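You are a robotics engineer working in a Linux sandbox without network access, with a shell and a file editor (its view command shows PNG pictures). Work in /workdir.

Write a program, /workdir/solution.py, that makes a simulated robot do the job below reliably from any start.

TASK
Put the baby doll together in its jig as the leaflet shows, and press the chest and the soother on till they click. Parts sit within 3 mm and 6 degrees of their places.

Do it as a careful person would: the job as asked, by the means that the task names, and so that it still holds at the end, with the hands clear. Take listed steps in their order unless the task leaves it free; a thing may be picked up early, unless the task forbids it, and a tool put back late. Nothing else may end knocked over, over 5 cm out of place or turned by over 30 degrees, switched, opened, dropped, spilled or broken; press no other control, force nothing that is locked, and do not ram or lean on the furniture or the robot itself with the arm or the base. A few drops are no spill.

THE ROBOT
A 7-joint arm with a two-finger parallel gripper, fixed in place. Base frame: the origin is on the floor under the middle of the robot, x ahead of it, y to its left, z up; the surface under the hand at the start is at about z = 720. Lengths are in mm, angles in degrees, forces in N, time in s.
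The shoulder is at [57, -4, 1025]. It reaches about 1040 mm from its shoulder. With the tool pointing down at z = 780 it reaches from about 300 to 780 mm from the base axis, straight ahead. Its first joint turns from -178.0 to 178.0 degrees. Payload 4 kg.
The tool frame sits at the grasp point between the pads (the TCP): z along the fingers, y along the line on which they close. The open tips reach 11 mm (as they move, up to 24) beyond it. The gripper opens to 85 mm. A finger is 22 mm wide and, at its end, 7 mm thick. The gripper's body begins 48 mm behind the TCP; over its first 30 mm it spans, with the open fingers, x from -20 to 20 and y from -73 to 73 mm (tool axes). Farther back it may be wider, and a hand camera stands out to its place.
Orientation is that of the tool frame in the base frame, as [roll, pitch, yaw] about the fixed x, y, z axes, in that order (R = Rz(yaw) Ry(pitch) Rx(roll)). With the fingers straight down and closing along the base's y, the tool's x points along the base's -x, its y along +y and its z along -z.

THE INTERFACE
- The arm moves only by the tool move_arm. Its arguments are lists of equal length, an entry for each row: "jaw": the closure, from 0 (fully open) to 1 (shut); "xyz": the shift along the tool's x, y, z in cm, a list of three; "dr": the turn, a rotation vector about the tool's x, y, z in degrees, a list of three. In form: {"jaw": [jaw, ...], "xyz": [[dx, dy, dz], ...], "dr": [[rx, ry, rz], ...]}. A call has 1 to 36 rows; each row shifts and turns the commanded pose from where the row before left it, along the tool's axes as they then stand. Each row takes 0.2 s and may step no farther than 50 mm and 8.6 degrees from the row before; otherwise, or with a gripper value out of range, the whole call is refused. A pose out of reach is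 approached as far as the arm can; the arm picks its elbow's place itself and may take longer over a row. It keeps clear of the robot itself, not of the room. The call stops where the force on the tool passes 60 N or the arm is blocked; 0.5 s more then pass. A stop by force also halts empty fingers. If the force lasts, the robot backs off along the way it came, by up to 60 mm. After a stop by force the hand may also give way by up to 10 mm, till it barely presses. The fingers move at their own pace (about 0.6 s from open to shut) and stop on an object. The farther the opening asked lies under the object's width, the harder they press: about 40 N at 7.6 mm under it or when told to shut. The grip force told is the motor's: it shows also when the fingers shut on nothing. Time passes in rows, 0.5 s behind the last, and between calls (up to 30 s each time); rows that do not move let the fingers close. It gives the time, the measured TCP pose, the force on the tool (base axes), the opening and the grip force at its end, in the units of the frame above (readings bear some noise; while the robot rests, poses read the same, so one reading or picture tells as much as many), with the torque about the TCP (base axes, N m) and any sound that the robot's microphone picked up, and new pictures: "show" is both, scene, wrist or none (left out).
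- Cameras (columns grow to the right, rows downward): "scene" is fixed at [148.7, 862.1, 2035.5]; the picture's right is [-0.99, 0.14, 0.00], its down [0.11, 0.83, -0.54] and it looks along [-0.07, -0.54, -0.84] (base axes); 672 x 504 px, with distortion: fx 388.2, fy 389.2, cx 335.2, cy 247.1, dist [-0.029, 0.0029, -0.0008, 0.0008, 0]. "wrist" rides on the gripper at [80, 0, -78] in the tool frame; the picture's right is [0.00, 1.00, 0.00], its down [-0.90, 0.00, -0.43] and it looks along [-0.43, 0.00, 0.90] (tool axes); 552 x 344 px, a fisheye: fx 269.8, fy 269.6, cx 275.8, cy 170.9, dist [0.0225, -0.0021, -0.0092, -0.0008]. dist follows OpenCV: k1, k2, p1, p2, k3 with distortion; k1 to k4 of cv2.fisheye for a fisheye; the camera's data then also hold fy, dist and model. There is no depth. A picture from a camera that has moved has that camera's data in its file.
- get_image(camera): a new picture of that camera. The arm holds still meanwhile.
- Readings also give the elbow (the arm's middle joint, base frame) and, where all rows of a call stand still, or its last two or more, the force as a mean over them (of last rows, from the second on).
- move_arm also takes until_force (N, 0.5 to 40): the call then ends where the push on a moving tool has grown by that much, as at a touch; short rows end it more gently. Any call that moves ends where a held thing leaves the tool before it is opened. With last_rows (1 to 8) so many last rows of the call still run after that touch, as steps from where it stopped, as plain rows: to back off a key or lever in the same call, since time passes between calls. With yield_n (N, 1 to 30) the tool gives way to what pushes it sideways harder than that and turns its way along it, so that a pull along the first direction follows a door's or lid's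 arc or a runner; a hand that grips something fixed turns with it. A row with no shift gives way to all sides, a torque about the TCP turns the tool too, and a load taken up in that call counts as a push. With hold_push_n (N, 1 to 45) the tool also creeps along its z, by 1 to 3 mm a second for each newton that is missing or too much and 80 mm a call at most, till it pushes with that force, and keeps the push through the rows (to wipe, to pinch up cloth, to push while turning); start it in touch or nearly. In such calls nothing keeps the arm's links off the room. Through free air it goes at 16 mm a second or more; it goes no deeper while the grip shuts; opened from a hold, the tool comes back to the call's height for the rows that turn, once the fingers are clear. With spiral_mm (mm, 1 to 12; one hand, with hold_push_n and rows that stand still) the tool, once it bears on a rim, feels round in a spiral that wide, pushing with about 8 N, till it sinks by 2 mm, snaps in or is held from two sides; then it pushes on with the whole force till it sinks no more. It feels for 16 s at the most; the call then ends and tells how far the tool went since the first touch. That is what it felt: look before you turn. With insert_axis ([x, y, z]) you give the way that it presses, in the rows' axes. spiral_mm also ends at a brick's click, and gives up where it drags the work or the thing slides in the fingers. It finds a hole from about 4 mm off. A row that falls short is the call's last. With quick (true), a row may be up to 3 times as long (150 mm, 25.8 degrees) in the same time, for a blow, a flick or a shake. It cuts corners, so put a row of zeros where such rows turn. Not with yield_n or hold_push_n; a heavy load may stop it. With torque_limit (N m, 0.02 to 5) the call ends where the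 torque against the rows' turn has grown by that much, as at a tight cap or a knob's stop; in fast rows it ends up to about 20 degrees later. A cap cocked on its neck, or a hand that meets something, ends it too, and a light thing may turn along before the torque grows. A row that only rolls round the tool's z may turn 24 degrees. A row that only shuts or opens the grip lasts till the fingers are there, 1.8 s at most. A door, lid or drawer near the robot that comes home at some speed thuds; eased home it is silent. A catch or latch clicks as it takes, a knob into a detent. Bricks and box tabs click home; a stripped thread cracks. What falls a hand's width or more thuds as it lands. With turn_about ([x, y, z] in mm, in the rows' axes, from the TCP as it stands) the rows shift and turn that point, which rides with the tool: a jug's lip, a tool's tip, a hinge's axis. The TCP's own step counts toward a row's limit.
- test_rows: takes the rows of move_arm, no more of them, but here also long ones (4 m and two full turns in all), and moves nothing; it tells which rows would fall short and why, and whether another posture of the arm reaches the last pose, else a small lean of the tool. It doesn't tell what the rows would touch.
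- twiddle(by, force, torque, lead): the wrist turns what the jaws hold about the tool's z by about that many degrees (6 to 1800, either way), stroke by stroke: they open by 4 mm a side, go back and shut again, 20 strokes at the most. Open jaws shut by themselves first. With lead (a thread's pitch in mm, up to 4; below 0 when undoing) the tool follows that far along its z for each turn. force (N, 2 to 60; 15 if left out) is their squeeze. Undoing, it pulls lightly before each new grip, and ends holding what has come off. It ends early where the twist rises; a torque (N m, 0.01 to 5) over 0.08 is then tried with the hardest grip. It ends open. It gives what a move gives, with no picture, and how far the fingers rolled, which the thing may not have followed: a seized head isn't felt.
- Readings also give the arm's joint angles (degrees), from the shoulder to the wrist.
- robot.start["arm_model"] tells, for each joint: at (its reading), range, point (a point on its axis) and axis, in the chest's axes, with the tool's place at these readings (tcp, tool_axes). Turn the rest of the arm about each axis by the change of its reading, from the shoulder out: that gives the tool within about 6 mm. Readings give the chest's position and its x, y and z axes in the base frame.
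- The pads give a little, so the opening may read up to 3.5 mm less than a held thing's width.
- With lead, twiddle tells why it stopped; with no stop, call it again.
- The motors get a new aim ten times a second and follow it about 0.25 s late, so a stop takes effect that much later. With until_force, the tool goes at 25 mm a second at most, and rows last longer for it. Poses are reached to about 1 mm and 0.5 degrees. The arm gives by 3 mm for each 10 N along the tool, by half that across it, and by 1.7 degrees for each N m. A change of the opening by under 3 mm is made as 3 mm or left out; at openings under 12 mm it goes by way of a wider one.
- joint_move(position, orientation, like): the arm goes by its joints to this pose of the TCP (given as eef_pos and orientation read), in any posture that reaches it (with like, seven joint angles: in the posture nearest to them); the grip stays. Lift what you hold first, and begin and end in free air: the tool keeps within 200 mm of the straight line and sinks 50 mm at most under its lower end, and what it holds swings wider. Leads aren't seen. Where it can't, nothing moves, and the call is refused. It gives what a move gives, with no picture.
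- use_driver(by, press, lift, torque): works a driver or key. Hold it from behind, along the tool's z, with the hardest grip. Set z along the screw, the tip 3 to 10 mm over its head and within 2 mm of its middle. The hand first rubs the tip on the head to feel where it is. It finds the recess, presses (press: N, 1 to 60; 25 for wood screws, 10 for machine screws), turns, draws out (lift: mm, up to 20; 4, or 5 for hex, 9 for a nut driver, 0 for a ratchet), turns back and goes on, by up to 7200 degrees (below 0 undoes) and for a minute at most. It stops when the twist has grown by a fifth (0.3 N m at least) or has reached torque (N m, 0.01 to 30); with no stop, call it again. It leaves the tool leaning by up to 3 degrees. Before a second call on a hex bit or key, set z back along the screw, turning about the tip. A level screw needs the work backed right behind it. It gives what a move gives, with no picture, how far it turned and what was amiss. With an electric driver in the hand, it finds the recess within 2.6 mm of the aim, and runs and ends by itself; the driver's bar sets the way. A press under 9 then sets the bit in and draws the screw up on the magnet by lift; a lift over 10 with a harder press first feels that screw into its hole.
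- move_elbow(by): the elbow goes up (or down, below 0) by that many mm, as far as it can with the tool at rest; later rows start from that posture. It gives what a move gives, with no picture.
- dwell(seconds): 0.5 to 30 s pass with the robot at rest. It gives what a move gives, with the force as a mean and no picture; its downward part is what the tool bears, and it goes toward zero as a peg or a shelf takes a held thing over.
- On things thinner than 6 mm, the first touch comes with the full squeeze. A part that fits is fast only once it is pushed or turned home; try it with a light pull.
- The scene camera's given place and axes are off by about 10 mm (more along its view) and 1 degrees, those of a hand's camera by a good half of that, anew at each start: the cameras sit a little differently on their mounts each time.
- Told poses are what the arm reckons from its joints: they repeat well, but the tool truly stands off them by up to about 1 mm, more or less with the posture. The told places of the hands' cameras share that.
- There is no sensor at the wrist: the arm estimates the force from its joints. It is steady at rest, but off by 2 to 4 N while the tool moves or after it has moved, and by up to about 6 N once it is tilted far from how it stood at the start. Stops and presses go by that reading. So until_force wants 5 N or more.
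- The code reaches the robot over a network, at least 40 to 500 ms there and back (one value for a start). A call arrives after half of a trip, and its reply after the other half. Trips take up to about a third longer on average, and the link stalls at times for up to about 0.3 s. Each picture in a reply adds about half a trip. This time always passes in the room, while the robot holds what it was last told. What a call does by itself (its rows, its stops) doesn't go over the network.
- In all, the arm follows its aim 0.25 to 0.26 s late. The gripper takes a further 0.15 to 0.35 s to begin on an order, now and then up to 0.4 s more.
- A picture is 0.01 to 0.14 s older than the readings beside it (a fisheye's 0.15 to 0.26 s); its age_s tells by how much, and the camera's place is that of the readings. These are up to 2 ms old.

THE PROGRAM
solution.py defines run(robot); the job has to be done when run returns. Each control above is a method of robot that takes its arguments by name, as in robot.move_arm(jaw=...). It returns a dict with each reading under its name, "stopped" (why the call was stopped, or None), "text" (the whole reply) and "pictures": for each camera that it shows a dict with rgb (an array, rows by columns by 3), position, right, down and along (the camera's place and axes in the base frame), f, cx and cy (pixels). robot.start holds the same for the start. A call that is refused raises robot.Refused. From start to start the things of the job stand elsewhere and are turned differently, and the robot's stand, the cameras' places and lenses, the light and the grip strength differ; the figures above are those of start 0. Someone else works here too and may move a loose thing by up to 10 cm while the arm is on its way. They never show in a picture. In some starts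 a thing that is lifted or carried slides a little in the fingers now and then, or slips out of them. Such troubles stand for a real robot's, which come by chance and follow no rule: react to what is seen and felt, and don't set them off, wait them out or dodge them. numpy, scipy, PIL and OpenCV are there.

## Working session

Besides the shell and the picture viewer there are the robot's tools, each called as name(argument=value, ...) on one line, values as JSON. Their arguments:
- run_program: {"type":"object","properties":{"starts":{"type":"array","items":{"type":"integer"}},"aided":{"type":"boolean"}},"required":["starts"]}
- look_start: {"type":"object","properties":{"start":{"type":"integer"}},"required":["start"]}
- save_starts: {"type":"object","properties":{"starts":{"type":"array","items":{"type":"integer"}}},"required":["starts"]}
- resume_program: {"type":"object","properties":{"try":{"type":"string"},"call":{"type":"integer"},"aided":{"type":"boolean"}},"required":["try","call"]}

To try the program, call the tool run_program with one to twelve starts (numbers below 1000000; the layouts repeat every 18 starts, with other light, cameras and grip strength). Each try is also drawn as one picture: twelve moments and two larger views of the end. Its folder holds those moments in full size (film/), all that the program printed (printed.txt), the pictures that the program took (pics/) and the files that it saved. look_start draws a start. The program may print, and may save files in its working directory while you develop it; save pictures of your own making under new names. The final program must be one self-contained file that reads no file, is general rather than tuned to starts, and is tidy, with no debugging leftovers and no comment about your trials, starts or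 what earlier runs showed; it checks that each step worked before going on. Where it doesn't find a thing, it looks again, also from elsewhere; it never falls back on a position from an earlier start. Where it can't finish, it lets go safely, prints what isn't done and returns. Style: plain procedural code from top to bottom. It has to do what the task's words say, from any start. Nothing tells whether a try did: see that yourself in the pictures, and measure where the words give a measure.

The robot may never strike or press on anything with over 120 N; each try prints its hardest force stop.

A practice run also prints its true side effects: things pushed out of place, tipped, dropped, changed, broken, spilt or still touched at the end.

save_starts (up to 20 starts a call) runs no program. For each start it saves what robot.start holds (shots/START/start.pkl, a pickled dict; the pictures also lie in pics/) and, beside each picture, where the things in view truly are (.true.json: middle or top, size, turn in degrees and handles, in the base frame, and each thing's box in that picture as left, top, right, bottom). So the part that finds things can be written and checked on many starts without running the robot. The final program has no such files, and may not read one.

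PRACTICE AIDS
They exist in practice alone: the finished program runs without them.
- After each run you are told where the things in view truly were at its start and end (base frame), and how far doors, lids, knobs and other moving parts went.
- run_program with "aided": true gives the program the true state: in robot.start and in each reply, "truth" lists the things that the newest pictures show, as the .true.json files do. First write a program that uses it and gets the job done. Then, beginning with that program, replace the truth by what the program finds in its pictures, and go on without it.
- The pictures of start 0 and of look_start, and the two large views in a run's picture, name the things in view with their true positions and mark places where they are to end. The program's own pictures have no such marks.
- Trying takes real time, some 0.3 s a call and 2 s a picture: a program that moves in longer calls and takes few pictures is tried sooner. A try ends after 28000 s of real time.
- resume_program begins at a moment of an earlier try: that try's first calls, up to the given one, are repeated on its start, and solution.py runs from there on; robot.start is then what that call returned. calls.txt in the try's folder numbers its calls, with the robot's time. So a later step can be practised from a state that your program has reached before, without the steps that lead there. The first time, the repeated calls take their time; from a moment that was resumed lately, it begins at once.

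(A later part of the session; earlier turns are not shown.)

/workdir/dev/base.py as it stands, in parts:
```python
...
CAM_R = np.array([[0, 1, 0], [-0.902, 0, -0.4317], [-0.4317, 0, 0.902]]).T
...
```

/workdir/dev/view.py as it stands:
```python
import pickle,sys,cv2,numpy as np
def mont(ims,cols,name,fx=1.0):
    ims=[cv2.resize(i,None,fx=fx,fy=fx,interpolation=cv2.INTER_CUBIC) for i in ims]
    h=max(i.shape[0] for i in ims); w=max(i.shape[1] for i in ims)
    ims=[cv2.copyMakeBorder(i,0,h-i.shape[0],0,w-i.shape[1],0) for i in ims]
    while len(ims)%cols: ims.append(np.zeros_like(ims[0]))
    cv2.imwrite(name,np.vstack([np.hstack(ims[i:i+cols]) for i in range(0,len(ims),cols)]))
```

run_program(starts=[0,15], aided=true)

```text
start 0: the program ran to its end; ended at 469 s after 288 calls; force stops 0; side effects: none; picture: runs/005_start0/film.png
truly, at the start (base frame, mm): doll back middle [642.0, 245.0, 732.0], turned -168.0 degrees; right doll leg middle [518.0, -218.0, 736.0], turned -106.0 degrees; right doll arm middle [487.0, 140.0, 729.0], turned 92.0 degrees; left doll leg middle [620.0, -237.0, 736.0], turned -77.0 degrees; left doll arm middle [752.0, 213.0, 729.0], turned 17.0 degrees; doll head middle [510.0, 47.0, 750.0], turned -9.0 degrees; steel weight middle [702.0, -102.0, 733.0], turned -128.0 degrees; steel weight middle [548.0, -29.0, 733.0], turned 104.0 degrees; voice drum middle [629.0, -115.0, 733.0], turned -13.0 degrees; doll chest middle [749.0, 323.0, 728.0], turned 7.0 degrees; soother middle [764.0, 47.0, 728.0], turned -167.0 degrees
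truly, at the end (base frame, mm): doll back middle [642.0, 245.0, 732.0], turned -168.0 degrees; right doll leg middle [518.0, -218.0, 736.0], turned -106.0 degrees; right doll arm middle [487.0, 140.0, 729.0], turned 92.0 degrees; left doll leg middle [620.0, -237.0, 736.0], turned -77.0 degrees; left doll arm middle [752.0, 213.0, 729.0], turned 17.0 degrees; doll head middle [510.0, 47.0, 750.0], turned -9.0 degrees; steel weight middle [665.0, -172.0, 733.0], turned -130.0 degrees; steel weight middle [548.0, -29.0, 733.0], turned 104.0 degrees; voice drum middle [629.0, -115.0, 733.0], turned -13.0 degrees; doll chest middle [749.0, 323.0, 728.0], turned 7.0 degrees; soother middle [764.0, 47.0, 728.0], turned -167.0 degrees; parts holder middle [738.0, -195.0, 726.0], turned -90.0 degrees; headboard middle [648.0, -345.0, 773.0], turned -90.0 degrees; leaflet middle [919.0, 68.0, 853.0], turned -91.0 degrees; footboard middle [648.0, -395.0, 773.0], turned -90.0 degrees
84 -20] t 338.4
go [436.  11. 798.] yaw -154 rch 290 err [-0.1  0.1 -0.3] 0.2 F [-1.5, -0.5, -0.8] j [ 44  59  83 138 -92  72 -58] t 344.7
go [500. -26. 797.] yaw -3 rch 340 err [ 0.2 -0.4 -0.3] 0.41 F [-1.2, -1.5, 0.0] j [ 46  66  85 129 -94  68  83] t 352.6
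go [536. -35. 798.] yaw -153 rch 485 err [-0.2 -0.2  0.6] 0.22 F [0.8, 1.7, 1.2] j [ 38  75  90 100 -75  87 -91] t 360.8
go [559. -36. 798.] yaw -33 rch 507 err [-1.  -0.1 -0.3] 0.14 F [-0.5, -1.3, -1.3] j [ 35  66  77  96 -67  76  22] t 367.6
go [549. -16. 798.] yaw 87 rch 496 err [-0.4  0.2 -1.2] 0.3 F [-0.6, -0.8, -0.8] j [ 31  53  56  98 -51  59 130] t 374.5
go [443.  17. 797.] yaw 157 rch 298 err [-0.3  0.3 -0.4] 0.57 F [-1.7, 1.2, 0.3] j [ 28  30  22 135 -14   0 160] t 380.9
go [632.  45. 796.] yaw 42 rch 664 err [-0.1  0.3  0.6] 0.46 F [-1.4, 0.1, 0.1] j [ 28  70  53  52 -34  89  52] t 388.6
go [534. -86. 769.] yaw -103 rch 489 err [-0.3 -0.2  0.1] 0.14 F [-0.4, 0.3, 0.3] j [ 13  63  64 100 -75  81 -26] t 397.2
go [ 581. -105.  770.] yaw -11 rch 428 err [ 0.  -0.  -0.3] 0.53 F [-1.2, -1.0, 0.7] j [ 27  58  62 112 -88  46  72] t 404.4
go [ 635. -113.  768.] yaw -161 rch 588 err [-0.4  0.2 -0. ] 0.4 F [0.3, -0.6, 0.8] j [  20   75   77   76  -72   82 -109] t 413.0
go [ 624. -111.  768.] yaw -41 rch 577 err [-0.1 -0.2 -0.7] 0.2 F [-0.9, 0.3, 0.7] j [ 18  66  62  79 -59  70   8] t 420.2
go [ 628. -121.  768.] yaw 79 rch 583 err [ 0.2  0.4 -0.5] 0.4 F [-0.7, 0.4, 0.1] j [  8  58  41  77 -40  60 118] t 427.4
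go [531. -55. 797.] yaw 149 rch 386 err [-0.4 -0.4 -0.3] 0.37 F [-0.7, 2.7, 1.3] j [ 14  36  19 119  -4  10 153] t 433.9
go [678. -83. 769.] yaw 34 rch 707 err [-0.2  0.1  0.2] 0.32 F [-1.0, 1.2, -0.4] j [  8  76  43  33 -28  93  47] t 441.5
go [ 608. -169.  769.] yaw -111 rch 576 err [ 0.3 -0.6  0. ] 0.24 F [-0.5, -0.7, 0.4] j [ -2  64  53  79 -69  78 -43] t 450.2
go [500.   0. 830.] yaw 90 rch 455 err [ 0.5  0.6 -0.6] 0.22 F [0.4, -0.9, -0.6] j [ 20  36  29 106 -24  44 112] t 457.9
0.2 68.2
go [500.   0. 830.] yaw 90 rch 455 err [ 0.3 -0.3  0.2] 0.22 F [0.3, 1.5, -0.8] j [ 20  36  29 106 -24  45 112] t 460.3
0.4 51.1
go [500.   0. 830.] yaw 90 rch 455 err [ 0.3 -0.3  0.3] 0.32 F [0.0, 1.0, -1.9] j [ 20  36  29 106 -24  44 112] t 462.7
0.6 33.9
go [500.   0. 830.] yaw 90 rch 455 err [-0.6  0.5 -0.7] 0.14 F [-0.2, -0.5, 2.2] j [ 20  36  30 106 -25  45 113] t 465.4
0.8 17.2
go [500.   0. 830.] yaw 90 rch 455 err [0.4 0.5 0.3] 0.14 F [-1.6, 0.5, 2.3] j [ 20  36  30 106 -25  45 113] t 467.8
1.0 0.0

start 15: the program ran to its end; ended at 437 s after 290 calls; force stops 0; side effects: none; picture: runs/005_start15/film.png
truly, at the start (base frame, mm): doll back middle [743.0, 327.0, 732.0], turned -134.0 degrees; right doll leg middle [759.0, 12.0, 736.0], turned -78.0 degrees; right doll arm middle [492.0, 319.0, 729.0], turned 114.0 degrees; left doll leg middle [610.0, -196.0, 736.0], turned -60.0 degrees; left doll arm middle [445.0, -11.0, 729.0], turned 165.0 degrees; doll head middle [583.0, 353.0, 750.0], turned 77.0 degrees; steel weight middle [640.0, 23.0, 745.0], turned 26.0 degrees; steel weight middle [705.0, -109.0, 733.0], turned 103.0 degrees; voice drum middle [521.0, -243.0, 733.0], turned 91.0 degrees; doll chest middle [483.0, 162.0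, 728.0], turned 58.0 degrees; soother middle [516.0, -69.0, 728.0], turned -91.0 degrees
truly, at the end (base frame, mm): doll back middle [743.0, 327.0, 732.0], turned -134.0 degrees; right doll leg middle [759.0, 12.0, 736.0], turned -78.0 degrees; right doll arm middle [492.0, 319.0, 729.0], turned 114.0 degrees; left doll leg middle [610.0, -196.0, 736.0], turned -60.0 degrees; left doll arm middle [445.0, -11.0, 729.0], turned 165.0 degrees; doll head middle [583.0, 353.0, 750.0], turned 77.0 degrees; steel weight middle [640.0, 23.0, 745.0], turned 26.0 degrees; steel weight middle [705.0, -109.0, 733.0], turned 103.0 degrees; voice drum middle [521.0, -243.0, 733.0], turned 91.0 degrees; doll chest middle [483.0, 162.0, 728.0], turned 58.0 degrees; soother middle [516.0, -69.0, 728.0], turned -91.0 degrees; parts holder middle [747.0, -185.0, 726.0], turned -84.0 degrees; headboard middle [648.0, -345.0, 773.0], turned -90.0 degrees; leaflet middle [909.0, 29.0, 853.0], turned -90.0 degrees; footboard middle [648.0, -395.0, 773.0], turned -90.0 degrees; peg holder middle [648.0, -416.0, 728.0], turned -90.0 degrees
175] t 340.0
go [486. 161. 768.] yaw 171 rch 459 err [-4.7 -2.9 46.9] 89.66 F [1.4, 0.1, -0.2] j [ -14   98 -116  102  -88 -117  175] t 343.6
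go [414. 161. 769.] yaw -179 rch 297 err [65.9 -3.1 45.9] 100.41 F [0.7, 1.3, 0.9] j [ -14   97 -116  103  -88 -118  175] t 347.2
go [447. 221. 769.] yaw 121 rch 458 err [ 30.7 -63.1  45.9] 42.99 F [1.2, 1.1, 0.8] j [ -14   97 -116  103  -88 -118  176] t 350.7
go [534. 276. 798.] yaw 66 rch 641 err [-0.4 -0.4  0.2] 0.35 F [0.9, -0.1, 0.9] j [  12   85  -90   58  -96 -112  176] t 355.4
go [546. 134. 769.] yaw -24 rch 591 err [ 0.8 -0.7 -0.1] 0.18 F [-0.1, 0.5, 0.9] j [ -20   82  -81   72 -119  -90  106] t 362.3
go [496.  94. 769.] yaw -79 rch 458 err [-0.6 -0.4  0.3] 0.23 F [0.7, 1.4, -0.9] j [ -41   76  -78  103 -117  -60   48] t 368.3
go [431. 117. 769.] yaw -139 rch 297 err [-0.  -0.1 -0.2] 0.29 F [0.4, 0.2, 0.7] j [-24  46 -47 134 -69 -22 -75] t 374.5
go [468. -62. 768.] yaw -9 rch 309 err [-0.2  0.5 -0.1] 0.2 F [0.3, 1.0, 1.0] j [-42  47 -47 132 -72 -33  78] t 382.5
go [519. -68. 768.] yaw -159 rch 467 err [ 0.9 -0.1  0.6] 0.31 F [1.1, -0.4, 0.0] j [ -26   46  -28  102 -148  -40    2] t 390.9
go [513. -67. 768.] yaw -39 rch 461 err [ 0.   0.7 -0.6] 0.3 F [0.5, 0.4, 0.0] j [ -42   58  -56  103 -121  -54  100] t 398.1
go [516. -72. 768.] yaw 81 rch 464 err [-1.6  0.8 46.2] 31.1 F [1.7, -0.5, 0.6] j [ -43   98 -117  100  -87 -117  176] t 404.9
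go [455. -36. 769.] yaw 151 rch 305 err [ 58.3 -34.9  46. ] 102.49 F [1.0, 0.0, -0.4] j [ -43   98 -116  101  -87 -117  175] t 408.4
go [572. -28. 769.] yaw 36 rch 599 err [-0.   0.1 -1.1] 0.21 F [2.2, 0.4, 0.7] j [ -25   82  -80   70 -103 -103  172] t 413.2
go [ 494. -135.  769.] yaw -109 rch 465 err [ 0.4  0.3 -0.2] 0.32 F [0.4, -0.3, 0.2] j [ -70   77  -79  101 -116  -62   48] t 421.9
go [500.   0. 830.] yaw 90 rch 455 err [ -1.5 -20.6  -9.2] 31.13 F [1.4, 0.0, -1.9] j [ -39   99 -119  106  -89 -118  175] t 428.6
0.2 68.0
go [500.   0. 830.] yaw 90 rch 455 err [ -1.5 -20.6  -9.9] 31.14 F [1.3, -0.4, -0.3] j [ -39   99 -119  106  -89 -117  175] t 430.7
0.4 51.2
go [500.   0. 830.] yaw 90 rch 455 err [ -1.5 -20.6  -9.9] 31.14 F [1.5, -0.4, -0.2] j [ -39   99 -119  106  -89 -117  175] t 432.8
0.6 34.1
go [500.   0. 830.] yaw 90 rch 455 err [ -1.4 -20.6  -9.9] 31.14 F [1.3, -0.2, -0.2] j [ -39   99 -119  106  -89 -117  175] t 434.8
0.8 17.2
go [500.   0. 830.] yaw 90 rch 455 err [ -1.4 -20.6  -9.9] 31.14 F [1.3, -0.3, 0.0] j [ -39   99 -119  106  -89 -117  175] t 436.8
1.0 0.0
```

```bash
cd /workdir; cut -c1-150 runs/005_start15/printed.txt | sed 's/F \[[^]]*\]//' | head -48
```

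```text
go [540.  40. 980.] yaw 100 rch 550 err [0.5 0.7 0.4] 0.33  j [ -3  27 -12  84   6  70  90] t 2.7
go [641.  47. 896.] yaw 169 rch 611 err [-0.1 -0.2  0.3] 0.48  j [ -9  47 -27  68  21  69 152] t 6.0
go [635.  48. 817.] yaw 169 rch 586 err [-0.1  0.2 -0.1] 0.19  j [ -8  52 -24  74  22  59 150] t 8.1
go [643.  61. 860.] yaw 114 rch 604 err [-0.  -0.1  0.3] 0.04  j [  0  48 -12  70  10  63 102] t 11.0
go [648.  37. 852.] yaw 74 rch 588 err [ 0.4 -0.4  0. ] 0.15  j [-6 47 -8 74 -4 57 77] t 13.9
go [611.  42. 885.] yaw 4 rch 444 err [-0.8  0.4 -0.3] 0.41  j [ 12  29  12 108 -20  19  18] t 17.9
go [611.  42. 805.] yaw 4 rch 426 err [-0.6  0.1 -0.5] 0.41  j [  8  38   4 111 -22   6  21] t 19.8
go [647.  53. 852.] yaw -66 rch 588 err [ 0.7 -0.4 -0.2] 0.36  j [ 33  53  47  75 -30  62 -53] t 23.8
go [645.  28. 860.] yaw -106 rch 604 err [-0.4 -0.5  0.2] 0.26  j [ 26  54  52  72 -42  73 -81] t 26.7
go [588.  17. 822.] yaw -156 rch 451 err [-0.  -0.5  0. ] 0.24  j [ 30  46  53 107 -70  48 -95] t 30.0
go [642. -35. 807.] yaw -96 rch 592 err [0.6 0.3 0.1] 0.28  j [  6  56  39  75 -53  72 -51] t 33.7
go [ 564. -180.  770.] yaw -20 rch 431 err [-0.5  0.   0.3] 0.22  j [-10  42  14 111 -50  12  47] t 40.3
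go [ 618. -195.  769.] yaw -170 rch 593 err [-0.1  0.3 -0. ] 0.24  j [   9   68   63   75  -60   72 -114] t 48.7
go [ 613. -188.  769.] yaw -110 rch 586 err [-0.1  0.3 -0.1] 0.09  j [  6  62  52  76 -51  65 -58] t 54.3
go [ 605. -190.  769.] yaw -50 rch 579 err [ 0.6 -0.6 -0.5] 0.21  j [  1  58  40  78 -40  59  -3] t 59.9
go [ 602. -197.  769.] yaw 10 rch 579 err [-0.9  0.4 -0. ] 0.1  j [ -6  55  27  78 -27  54  50] t 65.5
go [ 607. -204.  769.] yaw 70 rch 586 err [-0.3  0.3 -0.4] 0.37  j [-13  54  14  75 -14  53 100] t 71.1
go [ 615. -202.  769.] yaw 130 rch 593 err [0.  0.3 0.4] 0.18  j [-21  54  -2  73   2  52 150] t 76.7
go [ 569. -162.  769.] yaw 140 rch 439 err [ 0.2  1.1 -1. ] 0.36  j [ -6  43  10 109  13  12 140] t 81.5
go [ 619. -144.  769.] yaw 80 rch 579 err [-0.3  0.1 -0.1] 0.3  j [11 57 29 78 -5 50 90] t 87.7
go [ 658. -173.  769.] yaw 25 rch 706 err [0.1 0.6 0.3] 0.21  j [ -2  74  34  34 -20  91  45] t 93.7
go [ 633. -244.  769.] yaw -65 rch 706 err [-0.6  0.2  0. ] 0.37  j [-20  75  37  33 -45  96 -24] t 100.8
go [ 584. -242.  769.] yaw -120 rch 579 err [ 0.2 -0.6  0.4] 0.27  j [-14  60  43  78 -61  71 -47] t 106.8
go [ 557. -196.  769.] yaw -180 rch 439 err [-0.5 -0.  -0.3] 0.23  j [  6  53  51 110 -85  47 -83] t 112.7
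go [397. -10. 769.] yaw -2 rch 233 err [ 1.  -1.3 43. ] 0.3  j [   7   23   11  145 -147    9  148] t 122.1
go [448.  -9. 769.] yaw -152 rch 392 err [-0.5 -0.2 -0.4] 0.26  j [ -15   39  -19  117 -154  -28    5] t 130.3
go [445.  -8. 769.] yaw -92 rch 389 err [-0.5 -0.2  0.1] 0.41  j [ -26   43  -35  117 -136  -34   48] t 135.9
go [442.  -9. 769.] yaw -32 rch 386 err [ 0.2  1.3 -0.3] 0.33  j [ -34   49  -50  118 -122  -42   95] t 141.5
go [442. -13. 769.] yaw 28 rch 386 err [-0.9  0.8 -0.4] 0.43  j [ -41   56  -62  117 -113  -53  148] t 147.0
go [445. -14. 769.] yaw 88 rch 389 err [-1.5  1.5 44.9] 17.97  j [ -40   98 -116  115  -94 -117  176] t 152.6
go [448. -13. 769.] yaw 148 rch 392 err [-6.1  1.3 45.6] 77.36  j [ -40   97 -116  116  -95 -117  176] t 156.2
go [383.  14. 769.] yaw 158 rch 233 err [ 55.5 -23.1  45.9] 88.11  j [ -40   97 -116  117  -95 -117  175] t 159.8
go [435.  55. 769.] yaw 98 rch 395 err [ -1.7 -36.7  36.8] 19.89  j [ -31   94 -110  118  -94 -118  175] t 163.8
go [493.  35. 769.] yaw 43 rch 523 err [-0.5 -0.1 -0.1] 0.27  j [ -23   80  -81   90 -107 -100  159] t 169.3
go [491. -59. 769.] yaw -47 rch 523 err [-0.1  0.3  0.2] 0.3  j [ -50   79  -80   89 -121  -83  100] t 176.3
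go [432. -76. 769.] yaw -102 rch 395 err [ 0.   1.  -0.2] 0.31  j [ -69   69  -73  116 -119  -51   46] t 182.3
go [382. -32. 769.] yaw -162 rch 233 err [ 2.  -0.4 12.2] 0.52  j [ -32   33  -20  145 -175   12   30] t 191.1
go [543. 326. 799.] yaw 34 rch 481 err [-151.4 -345.8    0.7] 37.54  j [ -33   29  -24  143 -176    7 -174] t 200.7
go [582. 351. 798.] yaw -116 rch 635 err [-191.2 -372.2   16.4] 113.08  j [ -36   27  -27  142 -176    3 -175] t 205.8
go [584. 352. 798.] yaw -56 rch 636 err [-190.9 -370.7   16.6] 55.51  j [ -38   27  -28  142 -176    2 -175] t 209.5
go [585. 353. 798.] yaw 4 rch 638 err [-189.2 -368.8   16.7] 21.98  j [ -37   27  -28  142 -176    2 -175] t 213.1
go [584. 355. 798.] yaw 64 rch 638 err [-177.8 -351.1   15.9] 65.71  j [ -30   27  -26  139 -176    0 -175] t 216.6
go [582. 354. 798.] yaw 124 rch 636 err [ 0.7 -0.9  1.6] 58.72  j [ 10  86 -98  59 -89 -98 176] t 232.5
go [581. 353. 798.] yaw -176 rch 635 err [ 2.2 -0.6 17.7] 119.22  j [  10   85  -98   59  -90 -100  175] t 237.6
go [503. 333. 798.] yaw -166 rch 463 err [80.3 17.5 16.4] 130.07  j [ 10  85 -98  59 -90 -99 175] t 241.2
go [526. 412. 798.] yaw 134 rch 630 err [ 57.  -62.4  16.7] 71.32  j [ 10  85 -98  60 -90 -99 175] t 244.8
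skip doll head 79.01746841682417 63
skip doll head -10.982531583175827 63
```

```bash
cd /workdir; cat > dev/geo.py <<'E'
import numpy as np, cv2, pickle
from scipy.spatial.transform import Rotation as Rot
from base import *
from view import mont
K=np.array([269.8,269.6,275.8,170.9]); D=np.array([0.0225,-0.0021,-0.0092,-0.0008])
def fish(X):
    r=np.hypot(X[...,0],X[...,1])+1e-9; th=np.arctan2(r,X[...,2]); t2=th*th
    d=th*(1+t2*(D[0]+t2*(D[1]+t2*(D[2]+t2*D[3]))))/r
    return np.stack([K[0]*X[...,0]*d+K[2],K[1]*X[...,1]*d+K[3]],-1)
def unfish(uv):
    uv=np.asarray(uv,float); x=(uv[...,0]-K[2])/K[0]; y=(uv[...,1]-K[3])/K[1]; d=np.hypot(x,y)+1e-9; th=d.copy()
    for _ in range(12):
        t2=th*th; th=d/(1+t2*(D[0]+t2*(D[1]+t2*(D[2]+t2*D[3]))))
    return np.stack([np.sin(th)*x/d,np.sin(th)*y/d,np.cos(th)],-1)
u,_,v=np.linalg.svd(CAM_R); CR0=u@v; CP0=np.array([77.5,0,-79.])
def camera(d,m=np.zeros(6)):
    p,R=d['pose']
    return p+R@(CP0+m[:3]), R@Rot.from_rotvec(m[3:],degrees=True).as_matrix()@CR0
def proj(d,X,m=np.zeros(6)):
    c,Rc=camera(d,m); return fish((X-c)@Rc)
def crop(d,X,half,m=np.zeros(6),n=400):
    """undistorted view centred on X; half = half width in mm"""
    c,Rc=camera(d,m); a=X-c; dist=np.linalg.norm(a); a/=dist
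    r=-Rc[:,0]; r=r-a*(r@a); r/=np.linalg.norm(r); dn=np.cross(a,r)
    g=(np.arange(n)-(n-1)/2)/(n/2)*half
    P=X+g[None,:,None]*r+g[:,None,None]*dn
    uv=fish((P-c)@Rc).astype(np.float32)
    return cv2.remap(d['rgb'][:,:,::-1].copy(),uv[...,0],uv[...,1],cv2.INTER_LANCZOS4),(c,a,r,dn,dist,n/2/half,n)
def cropuv(P,info):
    c,a,r,dn,dist,s,n=info; Q=P-c; k=dist/(Q@a)*s
    return np.stack([(Q@r)*k+(n-1)/2,(Q@dn)*k+(n-1)/2],-1)
def load(n): return pickle.load(open(f'/workdir/runs/{n}/log.pkl','rb'))
E
cd dev; python3 -c "
from geo import *
L=load('005_start0')
J=[crop(d,np.array([642,245,732.]),55,n=470)[0] for d in L if d['tag']=='doll back']
print(len(J)); mont(J[:12],4,'../v1.png')
J=[crop(d,np.array([510,47,750.]),50,n=400)[0] for d in L if d['tag']=='doll head']
print(len(J)); mont(J[1:13],4,'../v2.png')
"
```

```text
11
13
```

View /workdir/v1.png

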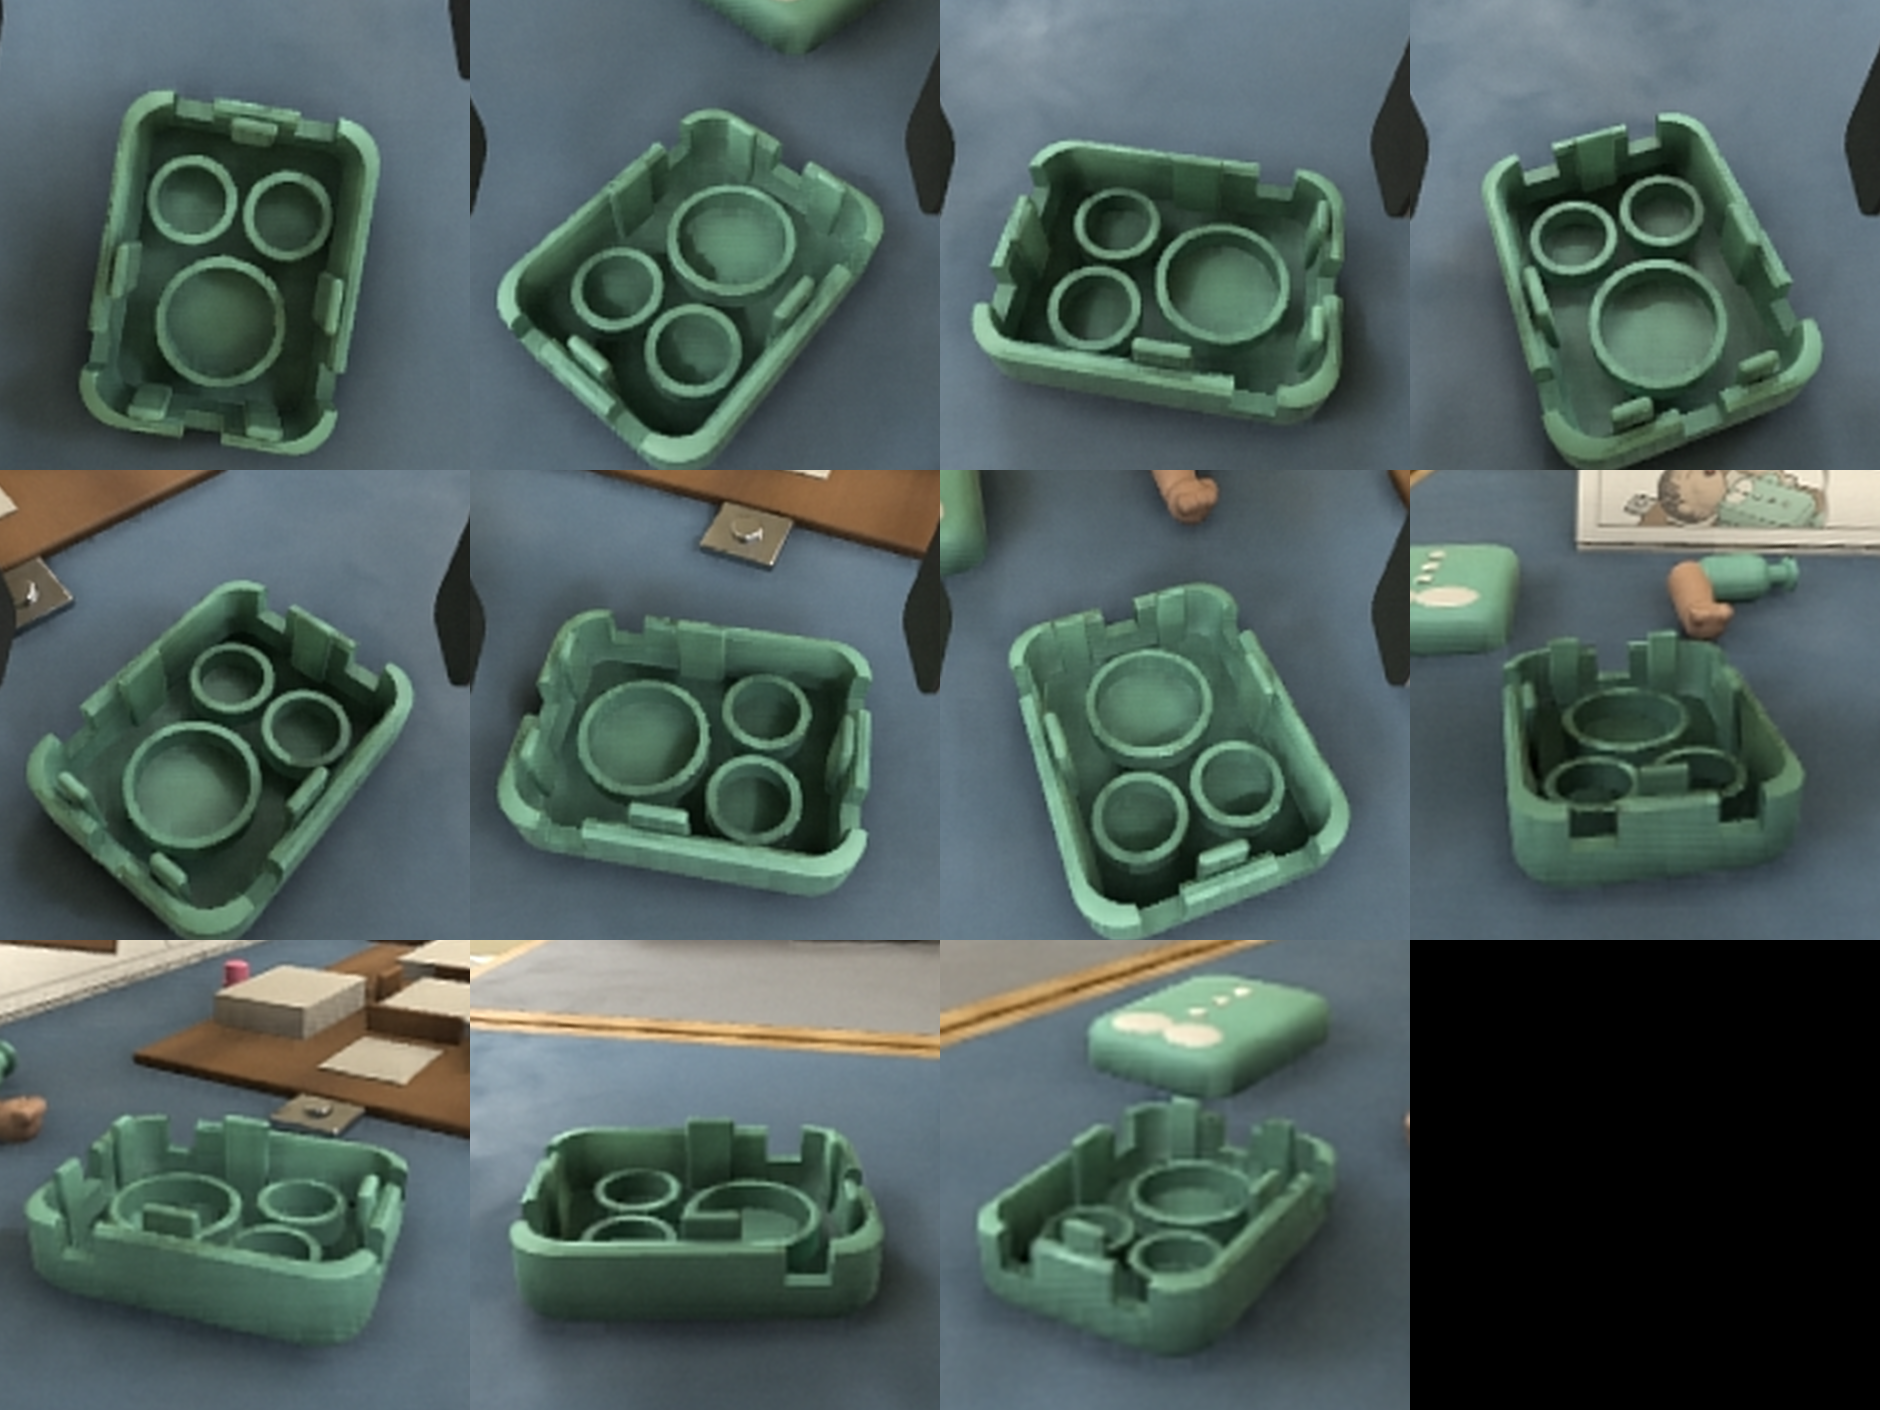

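View /workdir/v2.png

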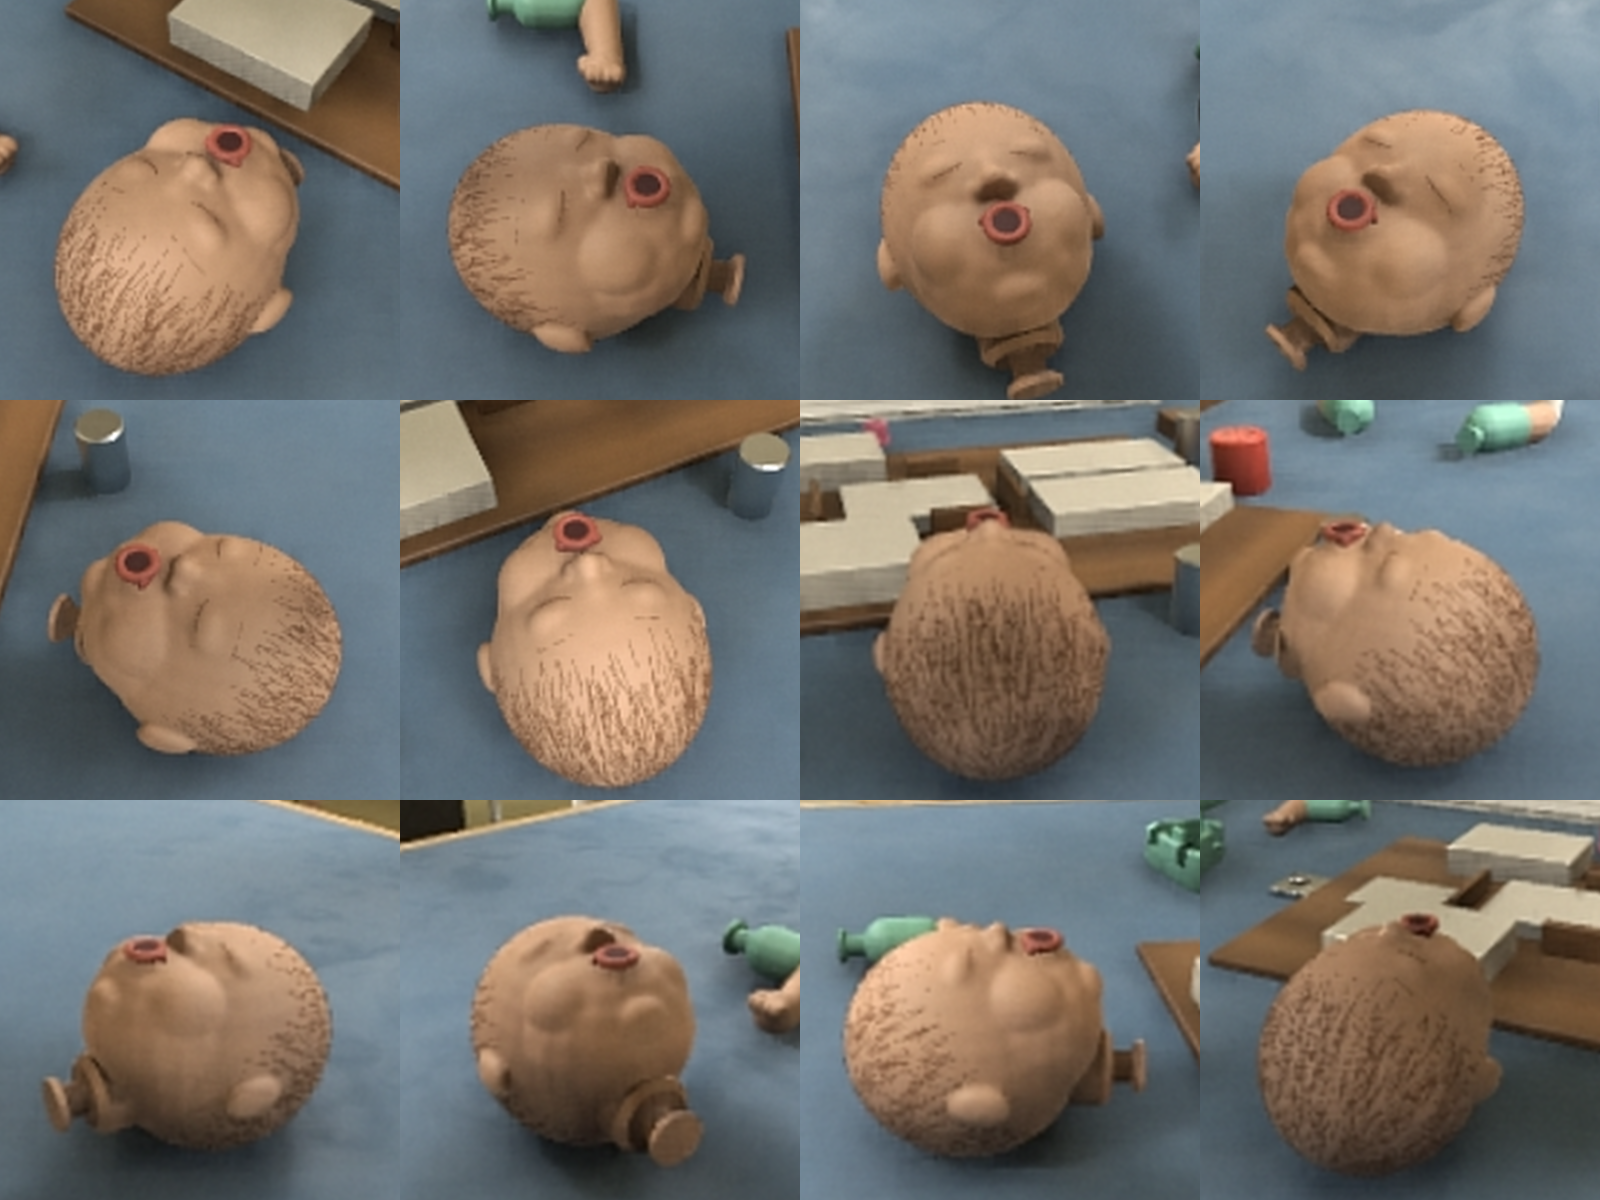

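```bash
cd /workdir/dev; python3 -c "
from geo import *
L=load('005_start0'); M=load('005_start15')
def C(L,tag,X,h,idx,n=320): 
    v=[d for d in L if d['tag']==tag]; return [crop(v[i],np.array(X,float),h,n=n)[0] for i in idx]
J=C(L,'right doll leg',[518,-218,736],55,[0,2,7,8,10])+C(L,'right doll arm',[487,140,729],42,[0,3,7,8,10])+C(M,'doll chest',[483,162,728],55,[0,1,2,10,11])
J+=C(M,'soother',[516,-69,728],18,[0,1,2,5,6])
mont(J,5,'../v1.png')
J=[crop(d,np.array([650,40,730.]),140,n=600)[0] for d in L if d['tag']=='jig']
mont([J[i] for i in (4,8,9)],3,'../v2.png')
"
```

```text
(no output)
```

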